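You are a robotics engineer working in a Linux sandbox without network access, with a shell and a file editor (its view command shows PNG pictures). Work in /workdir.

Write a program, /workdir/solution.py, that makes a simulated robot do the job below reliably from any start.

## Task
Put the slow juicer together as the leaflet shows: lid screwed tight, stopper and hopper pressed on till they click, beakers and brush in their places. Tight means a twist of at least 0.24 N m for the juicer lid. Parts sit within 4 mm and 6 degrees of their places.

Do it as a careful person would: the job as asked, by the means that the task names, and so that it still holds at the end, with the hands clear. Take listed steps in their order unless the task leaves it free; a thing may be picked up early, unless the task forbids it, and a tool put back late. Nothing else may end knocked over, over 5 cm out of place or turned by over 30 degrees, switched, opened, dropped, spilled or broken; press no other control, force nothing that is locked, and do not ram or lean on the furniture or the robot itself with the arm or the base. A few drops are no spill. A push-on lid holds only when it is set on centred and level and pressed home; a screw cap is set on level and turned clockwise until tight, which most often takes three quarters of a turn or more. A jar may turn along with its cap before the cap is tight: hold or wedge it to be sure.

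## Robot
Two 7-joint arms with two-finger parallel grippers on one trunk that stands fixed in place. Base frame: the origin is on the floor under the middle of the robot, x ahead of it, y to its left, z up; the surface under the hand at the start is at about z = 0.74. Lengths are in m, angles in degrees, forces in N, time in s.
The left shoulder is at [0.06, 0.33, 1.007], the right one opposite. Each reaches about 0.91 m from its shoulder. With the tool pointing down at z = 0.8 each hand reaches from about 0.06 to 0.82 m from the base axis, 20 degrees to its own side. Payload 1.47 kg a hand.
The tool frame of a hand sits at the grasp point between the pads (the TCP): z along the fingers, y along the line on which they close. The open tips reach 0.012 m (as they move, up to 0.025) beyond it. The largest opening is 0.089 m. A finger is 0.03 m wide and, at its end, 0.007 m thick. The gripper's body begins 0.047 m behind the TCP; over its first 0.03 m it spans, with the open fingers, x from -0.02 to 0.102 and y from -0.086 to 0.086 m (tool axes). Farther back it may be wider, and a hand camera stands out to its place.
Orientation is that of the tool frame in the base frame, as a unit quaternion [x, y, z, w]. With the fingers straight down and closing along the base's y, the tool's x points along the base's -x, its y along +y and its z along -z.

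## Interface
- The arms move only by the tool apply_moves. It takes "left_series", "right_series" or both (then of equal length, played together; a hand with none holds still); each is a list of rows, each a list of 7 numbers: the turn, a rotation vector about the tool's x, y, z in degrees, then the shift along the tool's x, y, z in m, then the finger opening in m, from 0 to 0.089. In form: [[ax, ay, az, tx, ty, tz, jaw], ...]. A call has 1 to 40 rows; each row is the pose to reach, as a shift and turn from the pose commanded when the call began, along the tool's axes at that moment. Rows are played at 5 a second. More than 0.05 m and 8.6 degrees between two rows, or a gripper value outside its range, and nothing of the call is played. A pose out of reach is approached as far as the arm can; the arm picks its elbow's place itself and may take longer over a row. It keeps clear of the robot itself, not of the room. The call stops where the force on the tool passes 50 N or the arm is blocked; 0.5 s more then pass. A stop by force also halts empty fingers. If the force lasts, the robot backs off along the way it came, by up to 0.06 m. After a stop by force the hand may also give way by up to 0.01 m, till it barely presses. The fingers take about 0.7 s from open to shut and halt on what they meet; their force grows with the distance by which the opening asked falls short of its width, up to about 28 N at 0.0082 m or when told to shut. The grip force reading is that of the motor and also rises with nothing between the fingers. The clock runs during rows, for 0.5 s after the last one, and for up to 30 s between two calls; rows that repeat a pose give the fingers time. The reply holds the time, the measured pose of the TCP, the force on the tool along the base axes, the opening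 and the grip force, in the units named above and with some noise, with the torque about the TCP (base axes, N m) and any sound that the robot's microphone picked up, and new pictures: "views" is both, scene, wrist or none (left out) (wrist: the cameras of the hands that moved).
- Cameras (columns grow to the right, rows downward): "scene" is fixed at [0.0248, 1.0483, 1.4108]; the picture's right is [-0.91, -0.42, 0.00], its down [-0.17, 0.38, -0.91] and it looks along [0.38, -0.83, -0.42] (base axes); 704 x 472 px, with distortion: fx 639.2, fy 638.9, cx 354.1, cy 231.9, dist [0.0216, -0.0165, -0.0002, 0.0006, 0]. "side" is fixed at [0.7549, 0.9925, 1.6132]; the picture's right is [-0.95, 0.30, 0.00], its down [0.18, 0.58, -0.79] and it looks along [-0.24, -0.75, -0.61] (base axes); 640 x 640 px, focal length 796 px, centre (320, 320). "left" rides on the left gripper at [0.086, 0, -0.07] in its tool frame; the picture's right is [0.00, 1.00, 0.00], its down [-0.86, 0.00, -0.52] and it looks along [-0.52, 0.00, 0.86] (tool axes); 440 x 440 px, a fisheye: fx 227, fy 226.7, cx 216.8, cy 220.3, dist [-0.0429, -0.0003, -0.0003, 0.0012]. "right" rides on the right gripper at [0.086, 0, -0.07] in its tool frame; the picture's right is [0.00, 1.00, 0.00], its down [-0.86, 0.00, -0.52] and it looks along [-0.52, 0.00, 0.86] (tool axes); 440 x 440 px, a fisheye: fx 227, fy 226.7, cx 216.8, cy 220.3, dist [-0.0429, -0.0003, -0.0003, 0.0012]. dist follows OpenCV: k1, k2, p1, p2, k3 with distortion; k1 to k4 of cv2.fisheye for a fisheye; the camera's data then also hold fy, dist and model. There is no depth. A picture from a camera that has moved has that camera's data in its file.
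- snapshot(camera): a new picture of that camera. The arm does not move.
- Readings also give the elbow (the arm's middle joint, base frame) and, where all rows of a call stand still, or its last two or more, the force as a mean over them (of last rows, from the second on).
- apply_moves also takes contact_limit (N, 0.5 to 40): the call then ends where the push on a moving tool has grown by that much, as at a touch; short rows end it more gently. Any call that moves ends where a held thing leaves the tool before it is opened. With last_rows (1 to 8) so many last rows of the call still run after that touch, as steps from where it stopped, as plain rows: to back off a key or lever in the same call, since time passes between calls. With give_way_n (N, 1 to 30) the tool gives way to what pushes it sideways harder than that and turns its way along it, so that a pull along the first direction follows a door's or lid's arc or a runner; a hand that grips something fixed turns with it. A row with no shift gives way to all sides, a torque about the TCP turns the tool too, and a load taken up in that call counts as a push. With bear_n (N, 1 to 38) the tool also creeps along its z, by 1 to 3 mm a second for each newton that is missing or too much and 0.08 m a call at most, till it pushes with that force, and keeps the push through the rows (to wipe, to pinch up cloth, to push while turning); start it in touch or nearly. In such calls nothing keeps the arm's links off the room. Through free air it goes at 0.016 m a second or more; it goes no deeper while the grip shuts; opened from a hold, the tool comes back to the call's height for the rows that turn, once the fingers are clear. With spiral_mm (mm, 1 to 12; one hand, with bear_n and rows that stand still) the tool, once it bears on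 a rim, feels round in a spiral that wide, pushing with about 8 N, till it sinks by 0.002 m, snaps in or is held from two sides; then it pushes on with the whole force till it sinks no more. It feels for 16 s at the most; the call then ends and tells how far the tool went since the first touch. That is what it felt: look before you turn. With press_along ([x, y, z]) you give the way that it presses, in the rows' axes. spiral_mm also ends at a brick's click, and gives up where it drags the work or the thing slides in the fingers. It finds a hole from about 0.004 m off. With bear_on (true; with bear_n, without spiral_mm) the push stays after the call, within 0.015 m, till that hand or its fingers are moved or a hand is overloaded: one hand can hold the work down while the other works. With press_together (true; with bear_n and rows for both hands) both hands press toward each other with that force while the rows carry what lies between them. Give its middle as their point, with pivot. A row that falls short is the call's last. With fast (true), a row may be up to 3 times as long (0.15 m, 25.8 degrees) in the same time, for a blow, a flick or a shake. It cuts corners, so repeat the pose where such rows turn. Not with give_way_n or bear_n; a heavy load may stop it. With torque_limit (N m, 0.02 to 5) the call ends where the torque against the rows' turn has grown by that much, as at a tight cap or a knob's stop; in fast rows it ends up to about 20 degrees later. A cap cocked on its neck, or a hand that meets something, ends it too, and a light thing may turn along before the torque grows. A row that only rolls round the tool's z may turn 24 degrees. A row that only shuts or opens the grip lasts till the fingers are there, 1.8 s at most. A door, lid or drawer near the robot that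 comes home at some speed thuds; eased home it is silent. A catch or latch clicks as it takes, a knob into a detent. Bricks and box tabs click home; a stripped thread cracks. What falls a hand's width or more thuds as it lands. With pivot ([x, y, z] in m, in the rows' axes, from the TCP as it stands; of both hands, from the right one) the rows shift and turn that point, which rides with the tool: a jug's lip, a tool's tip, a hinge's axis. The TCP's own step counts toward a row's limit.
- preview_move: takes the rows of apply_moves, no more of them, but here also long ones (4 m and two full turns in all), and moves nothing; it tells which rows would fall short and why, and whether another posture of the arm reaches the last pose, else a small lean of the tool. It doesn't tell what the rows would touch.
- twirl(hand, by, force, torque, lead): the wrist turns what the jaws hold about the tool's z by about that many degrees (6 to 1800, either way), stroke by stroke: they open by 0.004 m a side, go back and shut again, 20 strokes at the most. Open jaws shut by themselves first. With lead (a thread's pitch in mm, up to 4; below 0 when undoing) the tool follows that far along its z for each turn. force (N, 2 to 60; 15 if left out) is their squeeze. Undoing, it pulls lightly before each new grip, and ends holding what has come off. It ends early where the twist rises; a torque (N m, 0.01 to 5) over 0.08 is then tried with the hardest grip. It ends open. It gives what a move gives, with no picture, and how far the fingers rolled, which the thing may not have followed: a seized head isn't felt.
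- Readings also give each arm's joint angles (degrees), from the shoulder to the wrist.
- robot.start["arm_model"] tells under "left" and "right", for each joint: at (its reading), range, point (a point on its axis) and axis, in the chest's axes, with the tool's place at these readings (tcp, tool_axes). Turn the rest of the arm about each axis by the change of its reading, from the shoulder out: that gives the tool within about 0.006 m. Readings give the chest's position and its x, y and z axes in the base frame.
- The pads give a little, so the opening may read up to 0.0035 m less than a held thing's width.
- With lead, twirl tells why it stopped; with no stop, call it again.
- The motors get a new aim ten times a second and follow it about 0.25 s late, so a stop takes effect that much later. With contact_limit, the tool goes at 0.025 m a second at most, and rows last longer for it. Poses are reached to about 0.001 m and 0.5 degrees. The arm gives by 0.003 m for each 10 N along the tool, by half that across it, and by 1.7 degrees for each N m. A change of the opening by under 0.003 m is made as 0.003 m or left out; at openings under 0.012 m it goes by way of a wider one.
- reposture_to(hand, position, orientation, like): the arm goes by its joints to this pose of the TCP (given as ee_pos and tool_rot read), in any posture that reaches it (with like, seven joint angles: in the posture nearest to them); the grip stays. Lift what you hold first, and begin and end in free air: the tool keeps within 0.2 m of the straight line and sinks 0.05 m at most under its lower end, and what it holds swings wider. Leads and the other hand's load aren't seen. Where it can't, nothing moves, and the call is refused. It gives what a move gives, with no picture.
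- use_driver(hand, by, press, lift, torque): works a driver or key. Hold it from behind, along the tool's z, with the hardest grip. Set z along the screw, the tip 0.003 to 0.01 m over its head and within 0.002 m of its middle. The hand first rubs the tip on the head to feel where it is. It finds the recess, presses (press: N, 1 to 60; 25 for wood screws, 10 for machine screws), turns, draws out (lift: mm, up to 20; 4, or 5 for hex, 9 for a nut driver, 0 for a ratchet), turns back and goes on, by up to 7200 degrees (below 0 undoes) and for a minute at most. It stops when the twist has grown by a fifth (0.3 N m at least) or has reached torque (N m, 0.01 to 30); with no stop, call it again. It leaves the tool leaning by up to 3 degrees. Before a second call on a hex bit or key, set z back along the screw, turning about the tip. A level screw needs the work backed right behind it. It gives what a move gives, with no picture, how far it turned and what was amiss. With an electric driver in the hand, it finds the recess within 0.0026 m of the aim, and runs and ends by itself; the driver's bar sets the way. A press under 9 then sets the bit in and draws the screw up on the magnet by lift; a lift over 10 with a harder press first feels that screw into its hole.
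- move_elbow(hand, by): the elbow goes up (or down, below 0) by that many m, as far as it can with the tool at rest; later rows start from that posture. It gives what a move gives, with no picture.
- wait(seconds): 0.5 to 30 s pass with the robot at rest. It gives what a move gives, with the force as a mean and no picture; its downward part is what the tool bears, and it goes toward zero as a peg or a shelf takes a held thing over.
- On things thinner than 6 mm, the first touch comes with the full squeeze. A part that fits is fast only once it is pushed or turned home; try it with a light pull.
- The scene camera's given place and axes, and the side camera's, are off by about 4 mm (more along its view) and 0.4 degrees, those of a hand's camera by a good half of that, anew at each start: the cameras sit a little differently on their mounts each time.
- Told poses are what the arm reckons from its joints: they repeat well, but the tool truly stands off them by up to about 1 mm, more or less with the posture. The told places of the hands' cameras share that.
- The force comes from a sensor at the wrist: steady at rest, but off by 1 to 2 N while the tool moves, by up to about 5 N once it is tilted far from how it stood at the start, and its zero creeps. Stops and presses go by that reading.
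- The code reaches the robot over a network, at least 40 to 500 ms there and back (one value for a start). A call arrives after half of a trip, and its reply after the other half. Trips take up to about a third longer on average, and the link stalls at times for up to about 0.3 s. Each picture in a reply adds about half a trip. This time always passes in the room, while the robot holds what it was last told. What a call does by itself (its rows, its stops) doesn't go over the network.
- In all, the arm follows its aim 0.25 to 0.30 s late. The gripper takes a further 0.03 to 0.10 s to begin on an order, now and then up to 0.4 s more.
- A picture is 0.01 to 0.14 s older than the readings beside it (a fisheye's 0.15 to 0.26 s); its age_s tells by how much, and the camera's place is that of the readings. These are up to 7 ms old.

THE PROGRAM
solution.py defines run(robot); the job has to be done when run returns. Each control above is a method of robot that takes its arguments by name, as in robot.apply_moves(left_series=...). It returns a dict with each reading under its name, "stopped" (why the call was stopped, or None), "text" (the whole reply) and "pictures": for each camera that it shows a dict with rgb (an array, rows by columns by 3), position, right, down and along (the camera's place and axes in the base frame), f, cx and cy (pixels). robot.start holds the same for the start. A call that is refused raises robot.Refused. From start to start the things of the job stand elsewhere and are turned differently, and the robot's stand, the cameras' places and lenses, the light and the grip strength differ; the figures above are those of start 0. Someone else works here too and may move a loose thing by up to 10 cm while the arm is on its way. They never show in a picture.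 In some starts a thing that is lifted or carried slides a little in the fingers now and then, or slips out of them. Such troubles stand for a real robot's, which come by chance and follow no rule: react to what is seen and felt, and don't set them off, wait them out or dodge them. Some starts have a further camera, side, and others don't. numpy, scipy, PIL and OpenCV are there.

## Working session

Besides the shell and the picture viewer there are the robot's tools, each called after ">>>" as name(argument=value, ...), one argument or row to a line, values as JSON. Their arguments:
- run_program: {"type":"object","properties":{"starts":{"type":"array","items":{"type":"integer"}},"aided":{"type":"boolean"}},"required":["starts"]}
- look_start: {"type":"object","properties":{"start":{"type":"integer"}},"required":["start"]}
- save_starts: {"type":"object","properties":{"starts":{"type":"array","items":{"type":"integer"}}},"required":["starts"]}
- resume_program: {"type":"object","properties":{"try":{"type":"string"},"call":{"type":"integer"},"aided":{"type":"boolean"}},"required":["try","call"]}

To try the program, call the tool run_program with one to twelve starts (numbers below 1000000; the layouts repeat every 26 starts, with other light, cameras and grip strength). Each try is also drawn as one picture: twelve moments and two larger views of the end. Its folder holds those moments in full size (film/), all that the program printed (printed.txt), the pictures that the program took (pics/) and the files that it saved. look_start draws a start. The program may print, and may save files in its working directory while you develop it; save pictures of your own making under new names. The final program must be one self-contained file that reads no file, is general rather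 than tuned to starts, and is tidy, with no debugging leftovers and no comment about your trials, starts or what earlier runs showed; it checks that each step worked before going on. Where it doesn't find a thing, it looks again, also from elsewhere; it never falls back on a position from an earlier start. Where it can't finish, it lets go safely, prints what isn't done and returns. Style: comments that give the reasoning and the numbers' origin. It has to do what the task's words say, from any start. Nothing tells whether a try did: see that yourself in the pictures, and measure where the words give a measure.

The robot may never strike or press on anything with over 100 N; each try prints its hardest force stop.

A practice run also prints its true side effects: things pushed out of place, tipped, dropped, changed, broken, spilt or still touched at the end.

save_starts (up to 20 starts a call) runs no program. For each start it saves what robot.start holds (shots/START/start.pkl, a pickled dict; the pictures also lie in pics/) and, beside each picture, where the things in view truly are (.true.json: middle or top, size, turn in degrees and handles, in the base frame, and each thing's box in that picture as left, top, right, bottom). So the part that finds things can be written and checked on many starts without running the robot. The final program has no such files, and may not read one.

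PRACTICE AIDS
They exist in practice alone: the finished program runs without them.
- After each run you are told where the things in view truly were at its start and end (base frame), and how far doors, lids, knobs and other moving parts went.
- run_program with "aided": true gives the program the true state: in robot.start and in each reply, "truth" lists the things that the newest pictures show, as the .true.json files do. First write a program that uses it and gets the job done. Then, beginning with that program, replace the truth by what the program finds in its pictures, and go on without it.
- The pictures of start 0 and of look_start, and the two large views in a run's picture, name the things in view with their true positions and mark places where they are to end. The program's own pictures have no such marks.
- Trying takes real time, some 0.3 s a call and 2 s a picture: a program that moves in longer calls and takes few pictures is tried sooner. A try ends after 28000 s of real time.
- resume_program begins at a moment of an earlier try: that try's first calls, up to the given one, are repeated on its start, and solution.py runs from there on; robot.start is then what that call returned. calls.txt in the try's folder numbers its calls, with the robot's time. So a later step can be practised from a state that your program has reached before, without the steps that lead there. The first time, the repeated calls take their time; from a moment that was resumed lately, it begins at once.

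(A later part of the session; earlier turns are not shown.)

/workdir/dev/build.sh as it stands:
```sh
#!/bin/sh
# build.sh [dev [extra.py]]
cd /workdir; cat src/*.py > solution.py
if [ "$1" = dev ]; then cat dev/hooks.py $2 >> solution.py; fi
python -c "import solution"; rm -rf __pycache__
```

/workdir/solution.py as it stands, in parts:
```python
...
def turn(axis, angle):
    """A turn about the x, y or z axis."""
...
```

>>> resume_program(
  try="057_start421",
  call=427,
  aided=true,
)

```text
start 421: the program ran to its end; ended at 1090 s after 51 calls; force stops 0; side effects: none; picture: runs/061_start421/film.png
truly, at the start (base frame, m): juicer base middle [0.584, -0.023, 0.815], turned 85.0 degrees; juice beaker middle [0.333, -0.1, 0.775], turned 53.0 degrees; pulp beaker middle [0.426, -0.286, 0.775], turned 108.0 degrees; foam sieve middle [0.467, 0.262, 0.753], turned 28.0 degrees; juicing bowl middle [0.652, 0.251, 0.771], turned -95.0 degrees; wiper frame middle [0.449, -0.405, 0.77], turned -156.0 degrees; strainer cone middle [0.567, -0.256, 0.775], turned -108.0 degrees; auger middle [0.703, -0.252, 0.782], turned -99.0 degrees; food pusher middle [0.764, -0.359, 0.788], turned -115.0 degrees; cleaning brush middle [0.428, -0.043, 0.748], turned -6.0 degrees; spout stopper middle [0.423, 0.116, 0.751], turned 51.0 degrees; juicer lid middle [0.606, -0.394, 0.787], turned -83.0 degrees; juicer hopper middle [0.833, 0.294, 0.761], turned -77.0 degrees; feeder flower middle [0.485, 0.415, 0.746], turned -44.0 degrees; bee guard middle [0.555, 0.415, 0.748], turned 90.0 degrees; feeder flower middle [0.485, 0.485, 0.746], turned -67.0 degrees
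truly, at the end (base frame, m): juicer base middle [0.584, -0.023, 0.815], turned 85.0 degrees; juice beaker middle [0.575, -0.118, 0.787], turned 61.0 degrees; pulp beaker middle [0.593, 0.072, 0.787], turned 143.0 degrees; foam sieve middle [0.575, -0.118, 0.817], turned -2.0 degrees; juicing bowl middle [0.574, -0.023, 0.876], turned 86.0 degrees; wiper frame middle [0.583, -0.021, 0.888], turned 176.0 degrees; strainer cone middle [0.583, -0.022, 0.893], turned -94.0 degrees; auger middle [0.584, -0.024, 0.903], turned -71.0 degrees; food pusher middle [0.584, -0.023, 0.998], turned -121.0 degrees; cleaning brush middle [0.645, 0.027, 0.808], turned 83.0 degrees; spout stopper middle [0.578, -0.096, 0.878], turned 32.0 degrees; juicer lid middle [0.583, -0.022, 0.945], turned 111.0 degrees; juicer hopper middle [0.583, -0.022, 0.999], turned -84.0 degrees; juicer leaflet middle [0.914, -0.03, 0.873], turned -90.0 degrees; bee guard middle [0.625, 0.415, 0.748], turned 90.0 degrees; bee guard middle [0.555, 0.415, 0.748], turned 90.0 degrees
```

```bash
cd /workdir; export OMP_NUM_THREADS=1; grep -h "TURN\|Setback\|faced\|Trace" runs/061_start421/printed.txt | cut -c1-150; python3 dev/by9.py 61.421; dev/build.sh; cat dev/lint.py | head -20; python3 dev/lint.py; awk 'length>100' solution.py; md5sum solution.py
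```

```text
TURN measured 84.4 true 84.0 seat 84.4 0.3s
TURN measured 92.4 true 93.0 seat 84.4 0.3s
TURN measured 71.4 true 69.0 seat 84.4 0.3s
TURN measured 69.4 true 69.0 seat 84.4 0.3s
TURN measured 83.6 true 83.0 seat 84.4 0.2s
faced True
61.421 431 az    2 el 72 d 142 true   -0 |    0.4(x10.8)  -0.6(x32.1)   0.4(x11.0)  -0.6(x29.9)
61.421 441 az   99 el 66 d 164 true    9 |    0.4(x5.4)   2.4(x9.7)   0.4(x5.8)   1.4(x11.3)
61.421 445 az    2 el 71 d 142 true    9 |   -0.6(x13.3)   0.4(x31.0)  -0.6(x11.3)   0.4(x27.1)
61.421 459 az    2 el 71 d 143 true  -15 |    0.4(x10.4)  -0.6(x20.6)   1.4(x9.9)   1.4(x11.0)
61.421 462 az    2 el 71 d 143 true  -15 |   -0.6(x14.0)  -0.6(x27.3)  -1.6(x10.1)   0.4(x20.5)
61.421 471 az   88 el 66 d 164 true   -1 |    2.4(x3.9)   2.4(x6.7)   1.4(x4.0)   1.4(x6.3)
61.421 475 az    3 el 71 d 143 true   -1 |    0.4(x11.7)   0.4(x33.9)   1.4(x5.9)  -2.6(x16.4)
[0.4 0.5 0.4 0.2] [0.9 1.2 1.1 1.4]
# names defined but never used, names used but never defined
import ast,builtins,collections,re
src=open('/workdir/solution.py').read(); tree=ast.parse(src); words=collections.Counter(re.findall(r'\w+',re.sub(r'#.*|"""[\s\S]*?"""','',src)))
defs=set()
for n in ast.walk(tree):
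    if isinstance(n,(ast.FunctionDef,ast.ClassDef)): defs.add(n.name)
    elif isinstance(n,ast.Name) and isinstance(n.ctx,ast.Store): defs.add(n.id)
    elif isinstance(n,ast.Attribute) and isinstance(n.ctx,ast.Store): defs.add(n.attr)
    elif isinstance(n,ast.alias): defs.add(n.asname or n.name)
print('once:',[d for d in defs if words[d]<2])
import symtable
top=symtable.symtable(src,'s','exec'); G={s.get_name() for s in top.get_symbols() if s.is_assigned() or s.is_imported()}
def walk(t):
    for s in t.get_symbols():
        if s.is_global() and s.get_name() not in G and not hasattr(builtins,s.get_name()): print('undefined',t.get_name(),s.get_name())
        if t.get_type()=='function' and s.is_local() and not s.is_referenced() and s.get_name() not in('_','self','.0') and not any(s.get_name() in c.get_identifiers() for c in t.get_children()): print('unused',t.get_name(),s.get_name())
    for c in t.get_children(): walk(c)
walk(top); print(len(src.split('\n')),'lines')
once: ['__missing__']
unused edges eye
unused skin step
unused distance P
unused edges step
unused resting tilt
unused finger_balls y
unused finger_balls z
unused __init__ lean
unused fingertips point
unused fingertips toe
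unused fit solid
unused fit others
unused fit window
unused misses moved
unused calibrate window
unused calibrate poses
unused misses moved
unused mean_shade part
unused mean_shade T
unused mean_shade others
unused edge_score solid
unused edge_score T
unused mouth_shade others
unused best shifts
unused best near
unused things without
unused guests part
unused gaps without
unused places_aside room
unused places_aside spots
unused move step
unused detours tool
unused detours pulls
unused low_ways straight
unused low_ways across
unused tour side
unused tour x
unused tour y
unused tour yaw
unused look_at x
unused look_at y
unused look_at z
unused check_bristles view
unused check_bristles others
unused check_bristles about
unused showing share
unused showing P
unused review views
unused review but
unused review good
unused measure_brush_turn things
unused measure_brush_turn round_head
unused glimpses host
unused turn_brush angle
2469 lines
451a6c64ca887c70a15e7a58f9a526cf  solution.py
```

```bash
cd /workdir; cp solution.py dev/final_062.txt
```

```text
(no output)
```

>>> run_program(
  starts=[431,432,433,434,435,436],
)

```text
start 431: the program ran to its end; ended at 900 s after 346 calls; force stops 0; side effects: none; picture: runs/062_start431/film.png
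truly, at the start (base frame, m): juicer base middle [0.589, -0.082, 0.815], turned -91.0 degrees; juice beaker middle [0.377, -0.035, 0.775], turned -137.0 degrees; pulp beaker middle [0.433, -0.192, 0.775], turned -23.0 degrees; foam sieve middle [0.417, 0.074, 0.753], turned -112.0 degrees; juicing bowl middle [0.609, 0.192, 0.771], turned -78.0 degrees; wiper frame middle [0.294, -0.195, 0.77], turned -17.0 degrees; strainer cone middle [0.555, -0.343, 0.775], turned 88.0 degrees; auger middle [0.476, -0.463, 0.782], turned 179.0 degrees; food pusher middle [0.69, -0.287, 0.788], turned -107.0 degrees; cleaning brush middle [0.464, -0.056, 0.748], turned -6.0 degrees; spout stopper middle [0.704, -0.129, 0.751], turned -98.0 degrees; juicer lid middle [0.736, -0.435, 0.787], turned 10.0 degrees; juicer hopper middle [0.742, 0.012, 0.761], turned 164.0 degrees; feeder flower middle [0.485, 0.365, 0.746], turned -44.0 degrees
truly, at the end (base frame, m): juicer base middle [0.589, -0.082, 0.815], turned -91.0 degrees; juice beaker middle [0.592, 0.014, 0.787], turned -106.0 degrees; pulp beaker middle [0.588, -0.176, 0.787], turned -32.0 degrees; foam sieve middle [0.592, 0.013, 0.817], turned -127.0 degrees; juicing bowl middle [0.599, -0.08, 0.876], turned -91.0 degrees; wiper frame middle [0.589, -0.081, 0.888], turned 0.0 degrees; strainer cone middle [0.589, -0.082, 0.893], turned 93.0 degrees; auger middle [0.589, -0.083, 0.903], turned -152.0 degrees; food pusher middle [0.59, -0.08, 0.998], turned -104.0 degrees; cleaning brush middle [0.531, -0.136, 0.808], turned -92.0 degrees; spout stopper middle [0.591, -0.007, 0.878], turned -112.0 degrees; juicer lid middle [0.59, -0.081, 0.944], turned -168.0 degrees; juicer hopper middle [0.59, -0.081, 0.999],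 turned 165.0 degrees; feeder flower middle [0.485, 0.365, 0.746], turned -44.0 degrees; feeder flower middle [0.485, 0.435, 0.746], turned -67.0 degrees; bee guard middle [0.555, 0.365, 0.748], turned 90.0 degrees
The juicer is put together.

start 432: the program ran to its end; ended at 830 s after 342 calls; force stops 0; side effects: none; picture: runs/062_start432/film.png
truly, at the start (base frame, m): juicer base middle [0.596, -0.028, 0.815], turned -94.0 degrees; juice beaker middle [0.394, 0.126, 0.775], turned -61.0 degrees; pulp beaker middle [0.493, -0.228, 0.775], turned -104.0 degrees; foam sieve middle [0.34, 0.23, 0.753], turned -32.0 degrees; juicing bowl middle [0.625, 0.274, 0.771], turned -92.0 degrees; wiper frame middle [0.478, -0.376, 0.77], turned 46.0 degrees; strainer cone middle [0.387, -0.22, 0.775], turned 109.0 degrees; auger middle [0.761, -0.101, 0.782], turned 96.0 degrees; food pusher middle [0.741, 0.068, 0.788], turned 48.0 degrees; cleaning brush middle [0.424, -0.062, 0.748], turned -15.0 degrees; spout stopper middle [0.478, 0.115, 0.751], turned -168.0 degrees; juicer lid middle [0.733, -0.318, 0.787], turned 173.0 degrees; juicer hopper middle [0.756, 0.166, 0.761], turned 86.0 degrees
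truly, at the end (base frame, m): juicer base middle [0.596, -0.028, 0.815], turned -94.0 degrees; juice beaker middle [0.603, 0.067, 0.787], turned -80.0 degrees; pulp beaker middle [0.591, -0.123, 0.787], turned -98.0 degrees; foam sieve middle [0.604, 0.068, 0.817], turned -63.0 degrees; juicing bowl middle [0.606, -0.026, 0.876], turned -94.0 degrees; wiper frame middle [0.597, -0.025, 0.888], turned 86.0 degrees; strainer cone middle [0.597, -0.026, 0.893], turned 111.0 degrees; auger middle [0.596, -0.026, 0.903], turned 101.0 degrees; food pusher middle [0.597, -0.027, 0.998], turned 47.0 degrees; cleaning brush middle [0.536, -0.079, 0.808], turned -95.0 degrees; spout stopper middle [0.602, 0.047, 0.878], turned -171.0 degrees; juicer lid middle [0.597, -0.027, 0.944], turned -9.0 degrees; juicer hopper middle [0.597, -0.027, 0.999], turned 82.0 degrees; feeder flower middle [0.485, 0.415, 0.746], turned -44.0 degrees; feeder flower middle [0.485, 0.485, 0.746], turned -67.0 degrees; bee guard middle [0.555, 0.415, 0.748], turned 90.0 degrees
The juicer is put together.

start 433: the program ran to its end; ended at 868 s after 377 calls; force stops 0; side effects: none; picture: runs/062_start433/film.png
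truly, at the start (base frame, m): juicer base middle [0.595, -0.031, 0.815], turned -88.0 degrees; juice beaker middle [0.396, 0.234, 0.775], turned 84.0 degrees; pulp beaker middle [0.391, -0.325, 0.775], turned 105.0 degrees; foam sieve middle [0.378, 0.112, 0.753], turned -42.0 degrees; juicing bowl middle [0.585, 0.269, 0.771], turned -58.0 degrees; wiper frame middle [0.498, -0.41, 0.77], turned 6.0 degrees; strainer cone middle [0.631, -0.242, 0.775], turned -97.0 degrees; auger middle [0.736, -0.085, 0.782], turned 75.0 degrees; food pusher middle [0.744, 0.078, 0.788], turned -4.0 degrees; cleaning brush middle [0.472, -0.135, 0.748], turned -7.0 degrees; spout stopper middle [0.463, 0.054, 0.751], turned 3.0 degrees; juicer lid middle [0.647, -0.372, 0.787], turned -165.0 degrees; juicer hopper middle [0.76, 0.185, 0.761], turned 90.0 degrees
truly, at the end (base frame, m): juicer base middle [0.595, -0.031, 0.815], turned -88.0 degrees; juice beaker middle [0.591, 0.065, 0.787], turned 84.0 degrees; pulp beaker middle [0.6, -0.127, 0.787], turned 136.0 degrees; foam sieve middle [0.591, 0.065, 0.817], turned -58.0 degrees; juicing bowl middle [0.606, -0.028, 0.876], turned -87.0 degrees; wiper frame middle [0.596, -0.029, 0.888], turned 4.0 degrees; strainer cone middle [0.595, -0.03, 0.893], turned -102.0 degrees; auger middle [0.595, -0.029, 0.903], turned 84.0 degrees; food pusher middle [0.597, -0.03, 0.998], turned -9.0 degrees; cleaning brush middle [0.541, -0.09, 0.808], turned -88.0 degrees; spout stopper middle [0.593, 0.044, 0.878], turned -9.0 degrees; juicer lid middle [0.596, -0.03, 0.944], turned 27.0 degrees; juicer hopper middle [0.596, -0.03, 0.999], turned 95.0 degrees; feeder flower middle [0.485, 0.415, 0.746], turned -44.0 degrees; feeder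 flower middle [0.485, 0.485, 0.746], turned -67.0 degrees; bee guard middle [0.555, 0.415, 0.748], turned 90.0 degrees
Setback: the fingers missed the juice beaker
Setback: the juice beaker is not where it was
The juicer is put together.

start 434: the program ran to its end; ended at 917 s after 380 calls; force stops 0; side effects: none; picture: runs/062_start434/film.png
truly, at the start (base frame, m): juicer base middle [0.586, -0.048, 0.815], turned -91.0 degrees; juice beaker middle [0.442, 0.081, 0.775], turned -65.0 degrees; pulp beaker middle [0.412, -0.147, 0.775], turned 177.0 degrees; foam sieve middle [0.398, -0.06, 0.753], turned -15.0 degrees; juicing bowl middle [0.416, 0.271, 0.771], turned -157.0 degrees; wiper frame middle [0.531, -0.314, 0.77], turned -52.0 degrees; strainer cone middle [0.673, -0.371, 0.775], turned 7.0 degrees; auger middle [0.745, 0.01, 0.782], turned 92.0 degrees; food pusher middle [0.691, -0.251, 0.788], turned -81.0 degrees; cleaning brush middle [0.472, -0.035, 0.748], turned 13.0 degrees; spout stopper middle [0.365, 0.025, 0.751], turned -124.0 degrees; juicer lid middle [0.81, -0.375, 0.787], turned 14.0 degrees; juicer hopper middle [0.702, 0.235, 0.761], turned 8.0 degrees; feeder flower middle [0.485, 0.415, 0.746], turned -44.0 degrees; bee guard middle [0.555, 0.415, 0.748], turned 90.0 degrees; bee guard middle [0.625, 0.415, 0.748], turned 90.0 degrees
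truly, at the end (base frame, m): juicer base middle [0.586, -0.048, 0.815], turned -91.0 degrees; juice beaker middle [0.588, 0.047, 0.787], turned -81.0 degrees; pulp beaker middle [0.586, -0.143, 0.787], turned -164.0 degrees; foam sieve middle [0.588, 0.047, 0.817], turned -16.0 degrees; juicing bowl middle [0.597, -0.047, 0.876], turned -89.0 degrees; wiper frame middle [0.588, -0.049, 0.888], turned -90.0 degrees; strainer cone middle [0.587, -0.049, 0.893], turned 11.0 degrees; auger middle [0.586, -0.047, 0.903], turned 91.0 degrees; food pusher middle [0.588, -0.049, 0.998], turned -79.0 degrees; cleaning brush middle [0.529, -0.104, 0.808], turned -91.0 degrees; spout stopper middle [0.587, 0.025, 0.878], turned -137.0 degrees; juicer lid middle [0.588, -0.049, 0.945], turned -157.0 degrees; juicer hopper middle [0.588, -0.049, 0.999], turned 7.0 degrees; feeder flower middle [0.485, 0.415, 0.746], turned -44.0 degrees; bee guard middle [0.555, 0.415, 0.748], turned 90.0 degrees; feeder flower middle [0.555, 0.485, 0.746], turned 2.0 degrees
Setback: the fingers missed the pulp beaker
Setback: the pulp beaker is not where it was
The juicer is put together.

start 435: the program ran to its end; ended at 897 s after 378 calls; force stops 0; side effects: none; picture: runs/062_start435/film.png
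truly, at the start (base frame, m): juicer base middle [0.593, -0.072, 0.815], turned -97.0 degrees; juice beaker middle [0.398, 0.113, 0.775], turned -19.0 degrees; pulp beaker middle [0.532, -0.283, 0.775], turned -94.0 degrees; foam sieve middle [0.491, 0.15, 0.753], turned -160.0 degrees; juicing bowl middle [0.644, 0.187, 0.771], turned -90.0 degrees; wiper frame middle [0.524, -0.41, 0.77], turned -127.0 degrees; strainer cone middle [0.306, -0.266, 0.775], turned -122.0 degrees; auger middle [0.725, -0.278, 0.782], turned -107.0 degrees; food pusher middle [0.734, -0.06, 0.788], turned 56.0 degrees; cleaning brush middle [0.423, -0.119, 0.748], turned 15.0 degrees; spout stopper middle [0.758, -0.156, 0.751], turned -164.0 degrees; juicer lid middle [0.706, -0.445, 0.787], turned -157.0 degrees; juicer hopper middle [0.76, 0.135, 0.761], turned 90.0 degrees; feeder flower middle [0.485, 0.365, 0.746], turned -44.0 degrees
truly, at the end (base frame, m): juicer base middle [0.593, -0.072, 0.815], turned -97.0 degrees; juice beaker middle [0.604, 0.023, 0.787], turned -40.0 degrees; pulp beaker middle [0.583, -0.166, 0.787], turned -97.0 degrees; foam sieve middle [0.604, 0.022, 0.817], turned -166.0 degrees; juicing bowl middle [0.603, -0.071, 0.876], turned -96.0 degrees; wiper frame middle [0.593, -0.072, 0.888], turned -96.0 degrees; strainer cone middle [0.592, -0.072, 0.893], turned -118.0 degrees; auger middle [0.593, -0.073, 0.903], turned -101.0 degrees; food pusher middle [0.594, -0.072, 0.998], turned 51.0 degrees; cleaning brush middle [0.531, -0.121, 0.808], turned -97.0 degrees; spout stopper middle [0.601, 0.002, 0.878], turned -124.0 degrees; juicer lid middle [0.594, -0.072, 0.945], turned 30.0 degrees; juicer hopper middle [0.594, -0.072, 0.999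], turned 92.0 degrees; feeder flower middle [0.485, 0.365, 0.746], turned -44.0 degrees; feeder flower middle [0.485, 0.435, 0.746], turned -67.0 degrees; bee guard middle [0.555, 0.365, 0.748], turned 90.0 degrees
Setback: the pulp beaker is not where it was
The juicer is put together.

start 436: the program ran to its end; ended at 1236 s after 539 calls; force stops 0; side effects: none; picture: runs/062_start436/film.png
truly, at the start (base frame, m): juicer base middle [0.589, -0.015, 0.815], turned -90.0 degrees; juice beaker middle [0.754, 0.025, 0.775], turned -143.0 degrees; pulp beaker middle [0.403, -0.274, 0.775], turned -172.0 degrees; foam sieve middle [0.432, 0.192, 0.753], turned 122.0 degrees; juicing bowl middle [0.624, 0.25, 0.771], turned -84.0 degrees; wiper frame middle [0.339, -0.02, 0.77], turned 13.0 degrees; strainer cone middle [0.601, -0.242, 0.775], turned -109.0 degrees; auger middle [0.746, -0.162, 0.782], turned -75.0 degrees; food pusher middle [0.742, -0.28, 0.788], turned 167.0 degrees; cleaning brush middle [0.467, -0.074, 0.748], turned 13.0 degrees; spout stopper middle [0.767, -0.065, 0.751], turned -123.0 degrees; juicer lid middle [0.714, -0.419, 0.787], turned -143.0 degrees; juicer hopper middle [0.758, 0.197, 0.761], turned 92.0 degrees; feeder flower middle [0.485, 0.415, 0.746], turned -44.0 degrees; bee guard middle [0.555, 0.415, 0.748], turned 90.0 degrees; bee guard middle [0.625, 0.415, 0.748], turned 90.0 degrees
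truly, at the end (base frame, m): juicer base middle [0.589, -0.015, 0.815], turned -90.0 degrees; juice beaker middle [0.589, 0.082, 0.787], turned -174.0 degrees; pulp beaker middle [0.589, -0.11, 0.787], turned 179.0 degrees; foam sieve middle [0.589, 0.082, 0.817], turned 104.0 degrees; juicing bowl middle [0.6, -0.013, 0.876], turned -89.0 degrees; wiper frame middle [0.589, -0.016, 0.888], turned 2.0 degrees; strainer cone middle [0.59, -0.015, 0.893], turned -106.0 degrees; auger middle [0.59, -0.017, 0.903], turned -69.0 degrees; food pusher middle [0.591, -0.015, 0.998], turned 167.0 degrees; cleaning brush middle [0.533, -0.071, 0.808], turned -91.0 degrees; spout stopper middle [0.588, 0.059, 0.878], turned -118.0 degrees; juicer lid middle [0.59, -0.015, 0.944], turned 56.0 degrees; juicer hopper middle [0.59, -0.015, 0.999], turned 92.0 degrees; feeder flower middle [0.485, 0.415, 0.746], turned -44.0 degrees; feeder flower middle [0.485, 0.485, 0.746], turned -67.0 degrees; bee guard middle [0.555, 0.415, 0.748], turned 90.0 degrees
Setback: the spout stopper slipped out of the fingers
Setback: the spout stopper had to be drawn clear
Setback: the spout stopper had to be drawn clear
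Setback: the spout stopper had to be drawn clear
Setback: the spout stopper had to be drawn clear
Setback: the strainer cone slipped out of the fingers
The juicer is put together.
```

>>> run_program(
  starts=[437,438,439,440,441,442],
)

```text
start 437: the program ran to its end; ended at 961 s after 409 calls; force stops 0; side effects: none; picture: runs/063_start437/film.png
truly, at the start (base frame, m): juicer base middle [0.587, -0.025, 0.815], turned -93.0 degrees; juice beaker middle [0.753, -0.037, 0.775], turned 28.0 degrees; pulp beaker middle [0.447, -0.222, 0.775], turned 60.0 degrees; foam sieve middle [0.332, 0.01, 0.753], turned 136.0 degrees; juicing bowl middle [0.504, 0.246, 0.771], turned 171.0 degrees; wiper frame middle [0.388, -0.382, 0.77], turned 71.0 degrees; strainer cone middle [0.567, -0.249, 0.775], turned -105.0 degrees; auger middle [0.729, -0.17, 0.782], turned 98.0 degrees; food pusher middle [0.743, -0.402, 0.788], turned 135.0 degrees; cleaning brush middle [0.468, -0.055, 0.748], turned 6.0 degrees; spout stopper middle [0.756, 0.151, 0.751], turned -126.0 degrees; juicer lid middle [0.624, -0.381, 0.787], turned 94.0 degrees; juicer hopper middle [0.703, 0.245, 0.761], turned 31.0 degrees; feeder flower middle [0.485, 0.415, 0.746], turned -44.0 degrees; bee guard middle [0.555, 0.415, 0.748], turned 90.0 degrees
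truly, at the end (base frame, m): juicer base middle [0.587, -0.025, 0.815], turned -93.0 degrees; juice beaker middle [0.591, 0.072, 0.787], turned -65.0 degrees; pulp beaker middle [0.583, -0.121, 0.787], turned 61.0 degrees; foam sieve middle [0.593, 0.072, 0.817], turned 145.0 degrees; juicing bowl middle [0.597, -0.024, 0.876], turned -92.0 degrees; wiper frame middle [0.586, -0.025, 0.888], turned 91.0 degrees; strainer cone middle [0.587, -0.025, 0.893], turned -92.0 degrees; auger middle [0.587, -0.024, 0.903], turned 114.0 degrees; food pusher middle [0.588, -0.025, 0.998], turned 132.0 degrees; cleaning brush middle [0.528, -0.079, 0.808], turned -93.0 degrees; spout stopper middle [0.59, 0.049, 0.878], turned -157.0 degrees; juicer lid middle [0.587, -0.025, 0.944], turned -38.0 degrees; juicer hopper middle [0.587, -0.025, 0.999], turned 27.0 degrees; feeder flower middle [0.485, 0.415, 0.746], turned -44.0 degrees; feeder flower middle [0.485, 0.485, 0.746], turned -67.0 degrees; bee guard middle [0.555, 0.415, 0.748], turned 90.0 degrees
Setback: the cleaning brush had to be drawn clear
The juicer is put together.

start 438: the program ran to its end; ended at 1055 s after 449 calls; force stops 0; side effects: none; picture: runs/063_start438/film.png
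truly, at the start (base frame, m): juicer base middle [0.583, -0.115, 0.815], turned -89.0 degrees; juice beaker middle [0.337, -0.103, 0.775], turned -113.0 degrees; pulp beaker middle [0.731, -0.278, 0.775], turned -140.0 degrees; foam sieve middle [0.434, 0.16, 0.753], turned 92.0 degrees; juicing bowl middle [0.63, 0.154, 0.771], turned -94.0 degrees; wiper frame middle [0.321, -0.224, 0.77], turned -77.0 degrees; strainer cone middle [0.434, -0.448, 0.775], turned 153.0 degrees; auger middle [0.741, -0.105, 0.782], turned -36.0 degrees; food pusher middle [0.696, -0.394, 0.788], turned -135.0 degrees; cleaning brush middle [0.437, -0.101, 0.748], turned -2.0 degrees; spout stopper middle [0.758, 0.22, 0.751], turned 41.0 degrees; juicer lid middle [0.701, -0.527, 0.787], turned 72.0 degrees; juicer hopper middle [0.76, 0.085, 0.761], turned 90.0 degrees; feeder flower middle [0.485, 0.315, 0.746], turned -44.0 degrees; bee guard middle [0.555, 0.315, 0.748], turned 90.0 degrees; feeder flower middle [0.485, 0.385, 0.746], turned -67.0 degrees
truly, at the end (base frame, m): juicer base middle [0.583, -0.115, 0.815], turned -89.0 degrees; juice beaker middle [0.582, -0.019, 0.787], turned -102.0 degrees; pulp beaker middle [0.586, -0.211, 0.787], turned -152.0 degrees; foam sieve middle [0.582, -0.019, 0.817], turned 63.0 degrees; juicing bowl middle [0.594, -0.113, 0.876], turned -88.0 degrees; wiper frame middle [0.584, -0.115, 0.888], turned -88.0 degrees; strainer cone middle [0.583, -0.115, 0.893], turned -158.0 degrees; auger middle [0.585, -0.115, 0.903], turned -26.0 degrees; food pusher middle [0.584, -0.115, 0.998], turned -134.0 degrees; cleaning brush middle [0.528, -0.172, 0.808], turned -90.0 degrees; spout stopper middle [0.581, -0.041, 0.878], turned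 16.0 degrees; juicer lid middle [0.584, -0.115, 0.944], turned -104.0 degrees; juicer hopper middle [0.584, -0.115, 0.999], turned 87.0 degrees; feeder flower middle [0.485, 0.315, 0.746], turned -44.0 degrees; feeder flower middle [0.485, 0.385, 0.746], turned -67.0 degrees; feeder flower middle [0.485, 0.455, 0.746], turned -90.0 degrees
Setback: the fingers met something
Setback: the wiper frame is not where it was
The juicer is put together.

start 439: the program ran to its end; ended at 785 s after 370 calls; force stops 0; side effects: none; picture: runs/063_start439/film.png
truly, at the start (base frame, m): juicer base middle [0.59, -0.03, 0.815], turned -90.0 degrees; juice beaker middle [0.412, 0.285, 0.775], turned -13.0 degrees; pulp beaker middle [0.357, -0.07, 0.775], turned -151.0 degrees; foam sieve middle [0.379, 0.104, 0.753], turned -34.0 degrees; juicing bowl middle [0.585, 0.239, 0.771], turned -119.0 degrees; wiper frame middle [0.467, -0.385, 0.77], turned 156.0 degrees; strainer cone middle [0.621, -0.241, 0.775], turned -101.0 degrees; auger middle [0.732, -0.197, 0.782], turned 106.0 degrees; food pusher middle [0.439, -0.227, 0.788], turned 138.0 degrees; cleaning brush middle [0.455, -0.093, 0.748], turned 8.0 degrees; spout stopper middle [0.774, -0.104, 0.751], turned -142.0 degrees; juicer lid middle [0.637, -0.366, 0.787], turned -2.0 degrees; juicer hopper middle [0.75, 0.185, 0.761], turned 102.0 degrees; feeder flower middle [0.485, 0.415, 0.746], turned -44.0 degrees; bee guard middle [0.555, 0.415, 0.748], turned 90.0 degrees; bee guard middle [0.625, 0.415, 0.748], turned 90.0 degrees
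truly, at the end (base frame, m): juicer base middle [0.59, -0.03, 0.815], turned -90.0 degrees; juice beaker middle [0.59, 0.065, 0.787], turned -1.0 degrees; pulp beaker middle [0.59, -0.125, 0.787], turned -164.0 degrees; foam sieve middle [0.59, 0.065, 0.817], turned -64.0 degrees; juicing bowl middle [0.6, -0.028, 0.876], turned -90.0 degrees; wiper frame middle [0.591, -0.029, 0.888], turned -180.0 degrees; strainer cone middle [0.59, -0.029, 0.893], turned -105.0 degrees; auger middle [0.589, -0.028, 0.903], turned 109.0 degrees; food pusher middle [0.59, -0.028, 0.998], turned -116.0 degrees; cleaning brush middle [0.533, -0.086, 0.808], turned -89.0 degrees; spout stopper middle [0.591, 0.045, 0.878], turned -81.0 degrees; juicer lid middle [0.591, -0.029, 0.944], turned -180.0 degrees; juicer hopper middle [0.591, -0.029, 0.999], turned 103.0 degrees; feeder flower middle [0.485, 0.415, 0.746], turned -44.0 degrees; feeder flower middle [0.485, 0.485, 0.746], turned -67.0 degrees; bee guard middle [0.555, 0.415, 0.748], turned 90.0 degrees
The juicer is put together.

start 440: the program ran to its end; ended at 926 s after 403 calls; force stops 0; side effects: none; picture: runs/063_start440/film.png
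truly, at the start (base frame, m): juicer base middle [0.609, -0.047, 0.815], turned -88.0 degrees; juice beaker middle [0.522, 0.194, 0.775], turned 97.0 degrees; pulp beaker middle [0.411, -0.152, 0.775], turned 83.0 degrees; foam sieve middle [0.507, 0.285, 0.753], turned -48.0 degrees; juicing bowl middle [0.646, 0.242, 0.771], turned -89.0 degrees; wiper frame middle [0.477, -0.402, 0.77], turned 178.0 degrees; strainer cone middle [0.599, -0.326, 0.775], turned -104.0 degrees; auger middle [0.756, -0.159, 0.782], turned 38.0 degrees; food pusher middle [0.747, 0.024, 0.788], turned 69.0 degrees; cleaning brush middle [0.474, 0.043, 0.748], turned -15.0 degrees; spout stopper middle [0.435, -0.062, 0.751], turned -59.0 degrees; juicer lid middle [0.724, -0.305, 0.787], turned 91.0 degrees; juicer hopper middle [0.798, 0.314, 0.761], turned -166.0 degrees
truly, at the end (base frame, m): juicer base middle [0.609, -0.047, 0.815], turned -88.0 degrees; juice beaker middle [0.606, 0.048, 0.787], turned 100.0 degrees; pulp beaker middle [0.613, -0.143, 0.787], turned 74.0 degrees; foam sieve middle [0.606, 0.048, 0.817], turned -72.0 degrees; juicing bowl middle [0.62, -0.046, 0.876], turned -87.0 degrees; wiper frame middle [0.61, -0.048, 0.888], turned -174.0 degrees; strainer cone middle [0.61, -0.048, 0.893], turned -106.0 degrees; auger middle [0.61, -0.046, 0.903], turned 42.0 degrees; food pusher middle [0.611, -0.048, 0.998], turned -16.0 degrees; cleaning brush middle [0.556, -0.105, 0.808], turned -90.0 degrees; spout stopper middle [0.607, 0.026, 0.878], turned -25.0 degrees; juicer lid middle [0.611, -0.048, 0.944], turned -90.0 degrees; juicer hopper middle [0.611, -0.048, 0.999], turned -167.0 degrees; feeder flower middle [0.485, 0.415, 0.746], turned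 -44.0 degrees; feeder flower middle [0.485, 0.485, 0.746], turned -67.0 degrees; bee guard middle [0.555, 0.415, 0.748], turned 90.0 degrees
Setback: the food pusher slipped out of the fingers
The juicer is put together.

start 441: the program ran to its end; ended at 940 s after 420 calls; force stops 0; side effects: none; picture: runs/063_start441/film.png
truly, at the start (base frame, m): juicer base middle [0.574, -0.05, 0.815], turned -90.0 degrees; juice beaker middle [0.494, 0.215, 0.775], turned 75.0 degrees; pulp beaker middle [0.743, -0.034, 0.775], turned -147.0 degrees; foam sieve middle [0.427, 0.307, 0.753], turned 176.0 degrees; juicing bowl middle [0.678, 0.318, 0.771], turned 178.0 degrees; wiper frame middle [0.329, -0.359, 0.77], turned -53.0 degrees; strainer cone middle [0.544, -0.263, 0.775], turned -91.0 degrees; auger middle [0.732, -0.17, 0.782], turned 153.0 degrees; food pusher middle [0.775, -0.3, 0.788], turned -123.0 degrees; cleaning brush middle [0.435, -0.084, 0.748], turned 30.0 degrees; spout stopper middle [0.561, 0.189, 0.751], turned 14.0 degrees; juicer lid middle [0.667, -0.435, 0.787], turned -130.0 degrees; juicer hopper middle [0.733, 0.117, 0.761], turned 74.0 degrees
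truly, at the end (base frame, m): juicer base middle [0.574, -0.05, 0.815], turned -90.0 degrees; juice beaker middle [0.574, 0.046, 0.787], turned 74.0 degrees; pulp beaker middle [0.574, -0.146, 0.787], turned -144.0 degrees; foam sieve middle [0.574, 0.046, 0.817], turned 134.0 degrees; juicing bowl middle [0.585, -0.049, 0.876], turned -90.0 degrees; wiper frame middle [0.574, -0.05, 0.888], turned 2.0 degrees; strainer cone middle [0.574, -0.051, 0.893], turned -81.0 degrees; auger middle [0.573, -0.051, 0.903], turned 162.0 degrees; food pusher middle [0.575, -0.05, 0.998], turned -118.0 degrees; cleaning brush middle [0.517, -0.105, 0.808], turned -87.0 degrees; spout stopper middle [0.575, 0.023, 0.878], turned 0.0 degrees; juicer lid middle [0.575, -0.051, 0.944], turned 85.0 degrees; juicer hopper middle [0.575, -0.051, 0.999], turned 72.0 degrees; feeder flower middle [0.485, 0.415, 0.746], turned -44.0 degrees; feeder flower middle [0.485, 0.485, 0.746], turned -67.0 degrees; bee guard middle [0.555, 0.415, 0.748], turned 90.0 degrees
Setback: the pulp beaker slipped out of the fingers
Setback: the juicing bowl is not where it was
The juicer is put together.

start 442: the program ran to its end; ended at 872 s after 387 calls; force stops 0; side effects: none; picture: runs/063_start442/film.png
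truly, at the start (base frame, m): juicer base middle [0.579, -0.039, 0.815], turned -92.0 degrees; juice beaker middle [0.469, 0.188, 0.775], turned -171.0 degrees; pulp beaker middle [0.348, 0.05, 0.775], turned 163.0 degrees; foam sieve middle [0.368, 0.189, 0.753], turned -131.0 degrees; juicing bowl middle [0.626, 0.274, 0.771], turned 99.0 degrees; wiper frame middle [0.383, -0.282, 0.77], turned -125.0 degrees; strainer cone middle [0.543, -0.264, 0.775], turned -95.0 degrees; auger middle [0.723, -0.048, 0.782], turned 81.0 degrees; food pusher middle [0.507, -0.455, 0.788], turned -152.0 degrees; cleaning brush middle [0.445, 0.012, 0.748], turned 20.0 degrees; spout stopper middle [0.763, 0.274, 0.751], turned 85.0 degrees; juicer lid middle [0.738, -0.293, 0.787], turned -92.0 degrees; juicer hopper middle [0.76, 0.185, 0.761], turned 90.0 degrees; feeder flower middle [0.485, 0.415, 0.746], turned -44.0 degrees; bee guard middle [0.555, 0.415, 0.748], turned 90.0 degrees; bee guard middle [0.625, 0.415, 0.748], turned 90.0 degrees
truly, at the end (base frame, m): juicer base middle [0.586, 0.023, 0.815], turned -92.0 degrees; juice beaker middle [0.59, 0.119, 0.787], turned -172.0 degrees; pulp beaker middle [0.583, -0.074, 0.787], turned 134.0 degrees; foam sieve middle [0.59, 0.119, 0.817], turned -149.0 degrees; juicing bowl middle [0.596, 0.025, 0.876], turned -92.0 degrees; wiper frame middle [0.585, 0.025, 0.888], turned -93.0 degrees; strainer cone middle [0.585, 0.024, 0.893], turned -94.0 degrees; auger middle [0.585, 0.025, 0.903], turned 75.0 degrees; food pusher middle [0.586, 0.025, 0.998], turned -93.0 degrees; cleaning brush middle [0.528, -0.031, 0.808], turned -93.0 degrees; spout stopper middle [0.589, 0.098, 0.878], turned 39.0 degrees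; juicer lid middle [0.586, 0.024, 0.944], turned 93.0 degrees; juicer hopper middle [0.586, 0.024, 0.999], turned 90.0 degrees; feeder flower middle [0.485, 0.415, 0.746], turned -44.0 degrees; feeder flower middle [0.485, 0.485, 0.746], turned -67.0 degrees; bee guard middle [0.555, 0.415, 0.748], turned 90.0 degrees
Setback: the base is not where it was
The juicer is put together.
```

>>> run_program(
  starts=[443,444,445,446,447,448],
)

```text
start 443: the program ran to its end; ended at 862 s after 382 calls; force stops 0; side effects: none; picture: runs/064_start443/film.png
truly, at the start (base frame, m): juicer base middle [0.583, -0.022, 0.815], turned -86.0 degrees; juice beaker middle [0.34, 0.05, 0.775], turned -180.0 degrees; pulp beaker middle [0.518, -0.39, 0.775], turned 49.0 degrees; foam sieve middle [0.439, 0.154, 0.753], turned -87.0 degrees; juicing bowl middle [0.594, 0.265, 0.771], turned -114.0 degrees; wiper frame middle [0.423, -0.207, 0.77], turned -175.0 degrees; strainer cone middle [0.544, -0.282, 0.775], turned -105.0 degrees; auger middle [0.737, -0.066, 0.782], turned 125.0 degrees; food pusher middle [0.764, -0.229, 0.788], turned 143.0 degrees; cleaning brush middle [0.428, 0.027, 0.748], turned 3.0 degrees; spout stopper middle [0.635, -0.198, 0.751], turned -42.0 degrees; juicer lid middle [0.758, -0.363, 0.787], turned 84.0 degrees; juicer hopper middle [0.852, 0.253, 0.761], turned -97.0 degrees
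truly, at the end (base frame, m): juicer base middle [0.583, -0.022, 0.815], turned -86.0 degrees; juice beaker middle [0.576, 0.072, 0.787], turned 149.0 degrees; pulp beaker middle [0.59, -0.118, 0.787], turned 95.0 degrees; foam sieve middle [0.576, 0.072, 0.817], turned -105.0 degrees; juicing bowl middle [0.593, -0.021, 0.876], turned -85.0 degrees; wiper frame middle [0.584, -0.024, 0.888], turned -174.0 degrees; strainer cone middle [0.583, -0.024, 0.893], turned -111.0 degrees; auger middle [0.582, -0.023, 0.903], turned 127.0 degrees; food pusher middle [0.584, -0.023, 0.998], turned 147.0 degrees; cleaning brush middle [0.53, -0.082, 0.808], turned -87.0 degrees; spout stopper middle [0.577, 0.051, 0.878], turned -21.0 degrees; juicer lid middle [0.584, -0.023, 0.944], turned -93.0 degrees; juicer hopper middle [0.584, -0.023, 0.999], turned -95.0 degrees; feeder flower middle [0.485, 0.415, 0.746], turned -44.0 degrees; feeder flower middle [0.485, 0.485, 0.746], turned -67.0 degrees; bee guard middle [0.555, 0.415, 0.748], turned 90.0 degrees
Setback: the juicer lid slipped out of the fingers
The juicer is put together.

start 444: the program ran to its end; ended at 861 s after 357 calls; force stops 0; side effects: none; picture: runs/064_start444/film.png
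truly, at the start (base frame, m): juicer base middle [0.59, -0.03, 0.815], turned -90.0 degrees; juice beaker middle [0.424, 0.244, 0.775], turned 60.0 degrees; pulp beaker middle [0.367, -0.167, 0.775], turned -138.0 degrees; foam sieve middle [0.366, 0.06, 0.753], turned 1.0 degrees; juicing bowl middle [0.638, 0.248, 0.771], turned -88.0 degrees; wiper frame middle [0.369, -0.385, 0.77], turned 26.0 degrees; strainer cone middle [0.566, -0.268, 0.775], turned -98.0 degrees; auger middle [0.746, 0.034, 0.782], turned 70.0 degrees; food pusher middle [0.723, -0.253, 0.788], turned 131.0 degrees; cleaning brush middle [0.457, 0.049, 0.748], turned 24.0 degrees; spout stopper middle [0.494, 0.257, 0.751], turned -94.0 degrees; juicer lid middle [0.724, -0.391, 0.787], turned 82.0 degrees; juicer hopper middle [0.76, 0.185, 0.761], turned 90.0 degrees; feeder flower middle [0.485, 0.415, 0.746], turned -44.0 degrees; bee guard middle [0.555, 0.415, 0.748], turned 90.0 degrees; bee guard middle [0.625, 0.415, 0.748], turned 90.0 degrees
truly, at the end (base frame, m): juicer base middle [0.59, -0.03, 0.815], turned -90.0 degrees; juice beaker middle [0.589, 0.066, 0.787], turned 78.0 degrees; pulp beaker middle [0.59, -0.125, 0.787], turned -168.0 degrees; foam sieve middle [0.59, 0.066, 0.817], turned -17.0 degrees; juicing bowl middle [0.601, -0.028, 0.876], turned -90.0 degrees; wiper frame middle [0.591, -0.029, 0.888], turned 92.0 degrees; strainer cone middle [0.591, -0.029, 0.893], turned -91.0 degrees; auger middle [0.591, -0.028, 0.903], turned 62.0 degrees; food pusher middle [0.592, -0.029, 0.998], turned 135.0 degrees; cleaning brush middle [0.533, -0.086, 0.808], turned -92.0 degrees; spout stopper middle [0.591, 0.045, 0.878], turned -93.0 degrees; juicer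 lid middle [0.591, -0.029, 0.944], turned -102.0 degrees; juicer hopper middle [0.591, -0.029, 0.999], turned 90.0 degrees; feeder flower middle [0.485, 0.415, 0.746], turned -44.0 degrees; feeder flower middle [0.485, 0.485, 0.746], turned -67.0 degrees; bee guard middle [0.555, 0.415, 0.748], turned 90.0 degrees
The juicer is put together.

start 445: the program ran to its end; ended at 852 s after 360 calls; force stops 0; side effects: none; picture: runs/064_start445/film.png
truly, at the start (base frame, m): juicer base middle [0.594, -0.018, 0.815], turned -90.0 degrees; juice beaker middle [0.309, 0.176, 0.775], turned 174.0 degrees; pulp beaker middle [0.587, -0.221, 0.775], turned 118.0 degrees; foam sieve middle [0.424, 0.2, 0.753], turned -132.0 degrees; juicing bowl middle [0.614, 0.255, 0.771], turned -83.0 degrees; wiper frame middle [0.463, -0.38, 0.77], turned 85.0 degrees; strainer cone middle [0.306, -0.194, 0.775], turned 51.0 degrees; auger middle [0.743, -0.169, 0.782], turned 13.0 degrees; food pusher middle [0.609, -0.353, 0.788], turned -167.0 degrees; cleaning brush middle [0.426, -0.009, 0.748], turned 34.0 degrees; spout stopper middle [0.72, 0.076, 0.751], turned -80.0 degrees; juicer lid middle [0.802, -0.373, 0.787], turned -95.0 degrees; juicer hopper middle [0.751, 0.2, 0.761], turned 91.0 degrees
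truly, at the end (base frame, m): juicer base middle [0.594, -0.018, 0.815], turned -90.0 degrees; juice beaker middle [0.594, 0.077, 0.787], turned -151.0 degrees; pulp beaker middle [0.594, -0.113, 0.787], turned 122.0 degrees; foam sieve middle [0.593, 0.077, 0.817], turned -145.0 degrees; juicing bowl middle [0.604, -0.017, 0.876], turned -90.0 degrees; wiper frame middle [0.594, -0.018, 0.888], turned -3.0 degrees; strainer cone middle [0.593, -0.018, 0.893], turned 48.0 degrees; auger middle [0.595, -0.017, 0.903], turned 14.0 degrees; food pusher middle [0.596, -0.018, 0.998], turned -168.0 degrees; cleaning brush middle [0.537, -0.074, 0.808], turned -89.0 degrees; spout stopper middle [0.595, 0.056, 0.878], turned -109.0 degrees; juicer lid middle [0.595, -0.018, 0.944], turned 127.0 degrees; juicer hopper middle [0.595, -0.018, 0.999], turned 91.0 degrees; feeder flower middle [0.485, 0.415, 0.746], turned -44.0 degrees; feeder flower middle [0.485, 0.485, 0.746], turned -67.0 degrees; bee guard middle [0.555, 0.415, 0.748], turned 90.0 degrees
The juicer is put together.

start 446: the program ran to its end; ended at 1018 s after 377 calls; force stops 0; side effects: none; picture: runs/064_start446/film.png
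truly, at the start (base frame, m): juicer base middle [0.643, 0.028, 0.815], turned 9.0 degrees; juice beaker middle [0.382, -0.055, 0.775], turned 95.0 degrees; pulp beaker middle [0.42, -0.159, 0.775], turned -46.0 degrees; foam sieve middle [0.432, 0.235, 0.753], turned 129.0 degrees; juicing bowl middle [0.644, 0.237, 0.771], turned -90.0 degrees; wiper frame middle [0.401, -0.294, 0.77], turned -146.0 degrees; strainer cone middle [0.554, -0.263, 0.775], turned 140.0 degrees; auger middle [0.512, -0.148, 0.782], turned -178.0 degrees; food pusher middle [0.769, -0.302, 0.788], turned -118.0 degrees; cleaning brush middle [0.449, -0.004, 0.748], turned 13.0 degrees; spout stopper middle [0.519, 0.311, 0.751], turned -9.0 degrees; juicer lid middle [0.711, -0.415, 0.787], turned -7.0 degrees; juicer hopper middle [0.76, 0.185, 0.761], turned 90.0 degrees; feeder flower middle [0.485, 0.415, 0.746], turned -44.0 degrees; bee guard middle [0.555, 0.415, 0.748], turned 90.0 degrees; feeder flower middle [0.485, 0.485, 0.746], turned -67.0 degrees
truly, at the end (base frame, m): juicer base middle [0.643, 0.028, 0.815], turned 9.0 degrees; juice beaker middle [0.549, 0.013, 0.787], turned 115.0 degrees; pulp beaker middle [0.738, 0.044, 0.787], turned -41.0 degrees; foam sieve middle [0.549, 0.013, 0.817], turned -7.0 degrees; juicing bowl middle [0.639, 0.037, 0.876], turned 8.0 degrees; wiper frame middle [0.641, 0.028, 0.888], turned -81.0 degrees; strainer cone middle [0.642, 0.028, 0.893], turned -162.0 degrees; auger middle [0.641, 0.028, 0.903], turned -178.0 degrees; food pusher middle [0.643, 0.028, 0.998], turned -120.0 degrees; cleaning brush middle [0.707, -0.019, 0.808], turned 9.0 degrees; spout stopper middle [0.568, 0.017, 0.878], turned -45.0 degrees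; juicer lid middle [0.642, 0.028, 0.944], turned -135.0 degrees; juicer hopper middle [0.642, 0.028, 0.999], turned 84.0 degrees; feeder flower middle [0.485, 0.415, 0.746], turned -44.0 degrees; feeder flower middle [0.485, 0.485, 0.746], turned -67.0 degrees; bee guard middle [0.555, 0.415, 0.748], turned 90.0 degrees
The juicer is put together.

start 447: the program ran to its end; ended at 1233 s after 503 calls; force stops 0; side effects: none; picture: runs/064_start447/film.png
truly, at the start (base frame, m): juicer base middle [0.584, -0.023, 0.815], turned 85.0 degrees; juice beaker middle [0.333, -0.1, 0.775], turned 53.0 degrees; pulp beaker middle [0.426, -0.286, 0.775], turned 108.0 degrees; foam sieve middle [0.467, 0.262, 0.753], turned 28.0 degrees; juicing bowl middle [0.652, 0.251, 0.771], turned -95.0 degrees; wiper frame middle [0.449, -0.405, 0.77], turned -156.0 degrees; strainer cone middle [0.567, -0.256, 0.775], turned -108.0 degrees; auger middle [0.703, -0.252, 0.782], turned -99.0 degrees; food pusher middle [0.764, -0.359, 0.788], turned -115.0 degrees; cleaning brush middle [0.428, -0.043, 0.748], turned -6.0 degrees; spout stopper middle [0.423, 0.116, 0.751], turned 51.0 degrees; juicer lid middle [0.606, -0.394, 0.787], turned -83.0 degrees; juicer hopper middle [0.833, 0.294, 0.761], turned -77.0 degrees
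truly, at the end (base frame, m): juicer base middle [0.584, -0.023, 0.815], turned 85.0 degrees; juice beaker middle [0.575, -0.118, 0.787], turned 55.0 degrees; pulp beaker middle [0.593, 0.071, 0.787], turned 155.0 degrees; foam sieve middle [0.576, -0.118, 0.817], turned -31.0 degrees; juicing bowl middle [0.575, -0.025, 0.876], turned 85.0 degrees; wiper frame middle [0.583, -0.024, 0.888], turned 174.0 degrees; strainer cone middle [0.583, -0.024, 0.893], turned -104.0 degrees; auger middle [0.583, -0.025, 0.903], turned -148.0 degrees; food pusher middle [0.585, -0.024, 0.998], turned -121.0 degrees; cleaning brush middle [0.645, 0.028, 0.808], turned 85.0 degrees; spout stopper middle [0.578, -0.098, 0.878], turned 39.0 degrees; juicer lid middle [0.584, -0.024, 0.944], turned 97.0 degrees; juicer hopper middle [0.584, -0.024, 0.999], turned -82.0 degrees; feeder flower middle [0.485, 0.415, 0.746], turned -44.0 degrees; feeder flower middle [0.485, 0.485, 0.746], turned -67.0 degrees; bee guard middle [0.555, 0.415, 0.748], turned 90.0 degrees
Setback: the spout stopper does not go down
Setback: the auger slipped out of the fingers
The juicer is put together.

start 448: the program ran to its end; ended at 818 s after 342 calls; force stops 0; side effects: none; picture: runs/064_start448/film.png
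truly, at the start (base frame, m): juicer base middle [0.603, -0.027, 0.815], turned -93.0 degrees; juice beaker middle [0.421, 0.137, 0.775], turned -96.0 degrees; pulp beaker middle [0.403, -0.254, 0.775], turned -39.0 degrees; foam sieve middle [0.369, 0.029, 0.753], turned -7.0 degrees; juicing bowl middle [0.573, 0.27, 0.771], turned -99.0 degrees; wiper frame middle [0.559, -0.323, 0.77], turned 61.0 degrees; strainer cone middle [0.381, -0.12, 0.775], turned 82.0 degrees; auger middle [0.743, -0.099, 0.782], turned -84.0 degrees; food pusher middle [0.752, -0.237, 0.788], turned 79.0 degrees; cleaning brush middle [0.476, -0.033, 0.748], turned 3.0 degrees; spout stopper middle [0.764, -0.015, 0.751], turned 172.0 degrees; juicer lid middle [0.709, -0.417, 0.787], turned 1.0 degrees; juicer hopper middle [0.723, 0.189, 0.761], turned 97.0 degrees
truly, at the end (base frame, m): juicer base middle [0.603, -0.027, 0.815], turned -93.0 degrees; juice beaker middle [0.609, 0.068, 0.787], turned -112.0 degrees; pulp beaker middle [0.598, -0.122, 0.787], turned -18.0 degrees; foam sieve middle [0.61, 0.068, 0.817], turned -12.0 degrees; juicing bowl middle [0.613, -0.026, 0.876], turned -93.0 degrees; wiper frame middle [0.602, -0.026, 0.888], turned 89.0 degrees; strainer cone middle [0.602, -0.027, 0.893], turned 91.0 degrees; auger middle [0.604, -0.028, 0.903], turned -72.0 degrees; food pusher middle [0.604, -0.027, 0.998], turned 88.0 degrees; cleaning brush middle [0.543, -0.081, 0.808], turned -93.0 degrees; spout stopper middle [0.608, 0.047, 0.878], turned 139.0 degrees; juicer lid middle [0.604, -0.027, 0.944], turned -163.0 degrees; juicer hopper middle [0.604, -0.027, 0.999], turned 91.0 degrees; feeder flower middle [0.485, 0.415, 0.746], turned -44.0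 degrees; feeder flower middle [0.485, 0.485, 0.746], turned -67.0 degrees; bee guard middle [0.555, 0.415, 0.748], turned 90.0 degrees
The juicer is put together.
```

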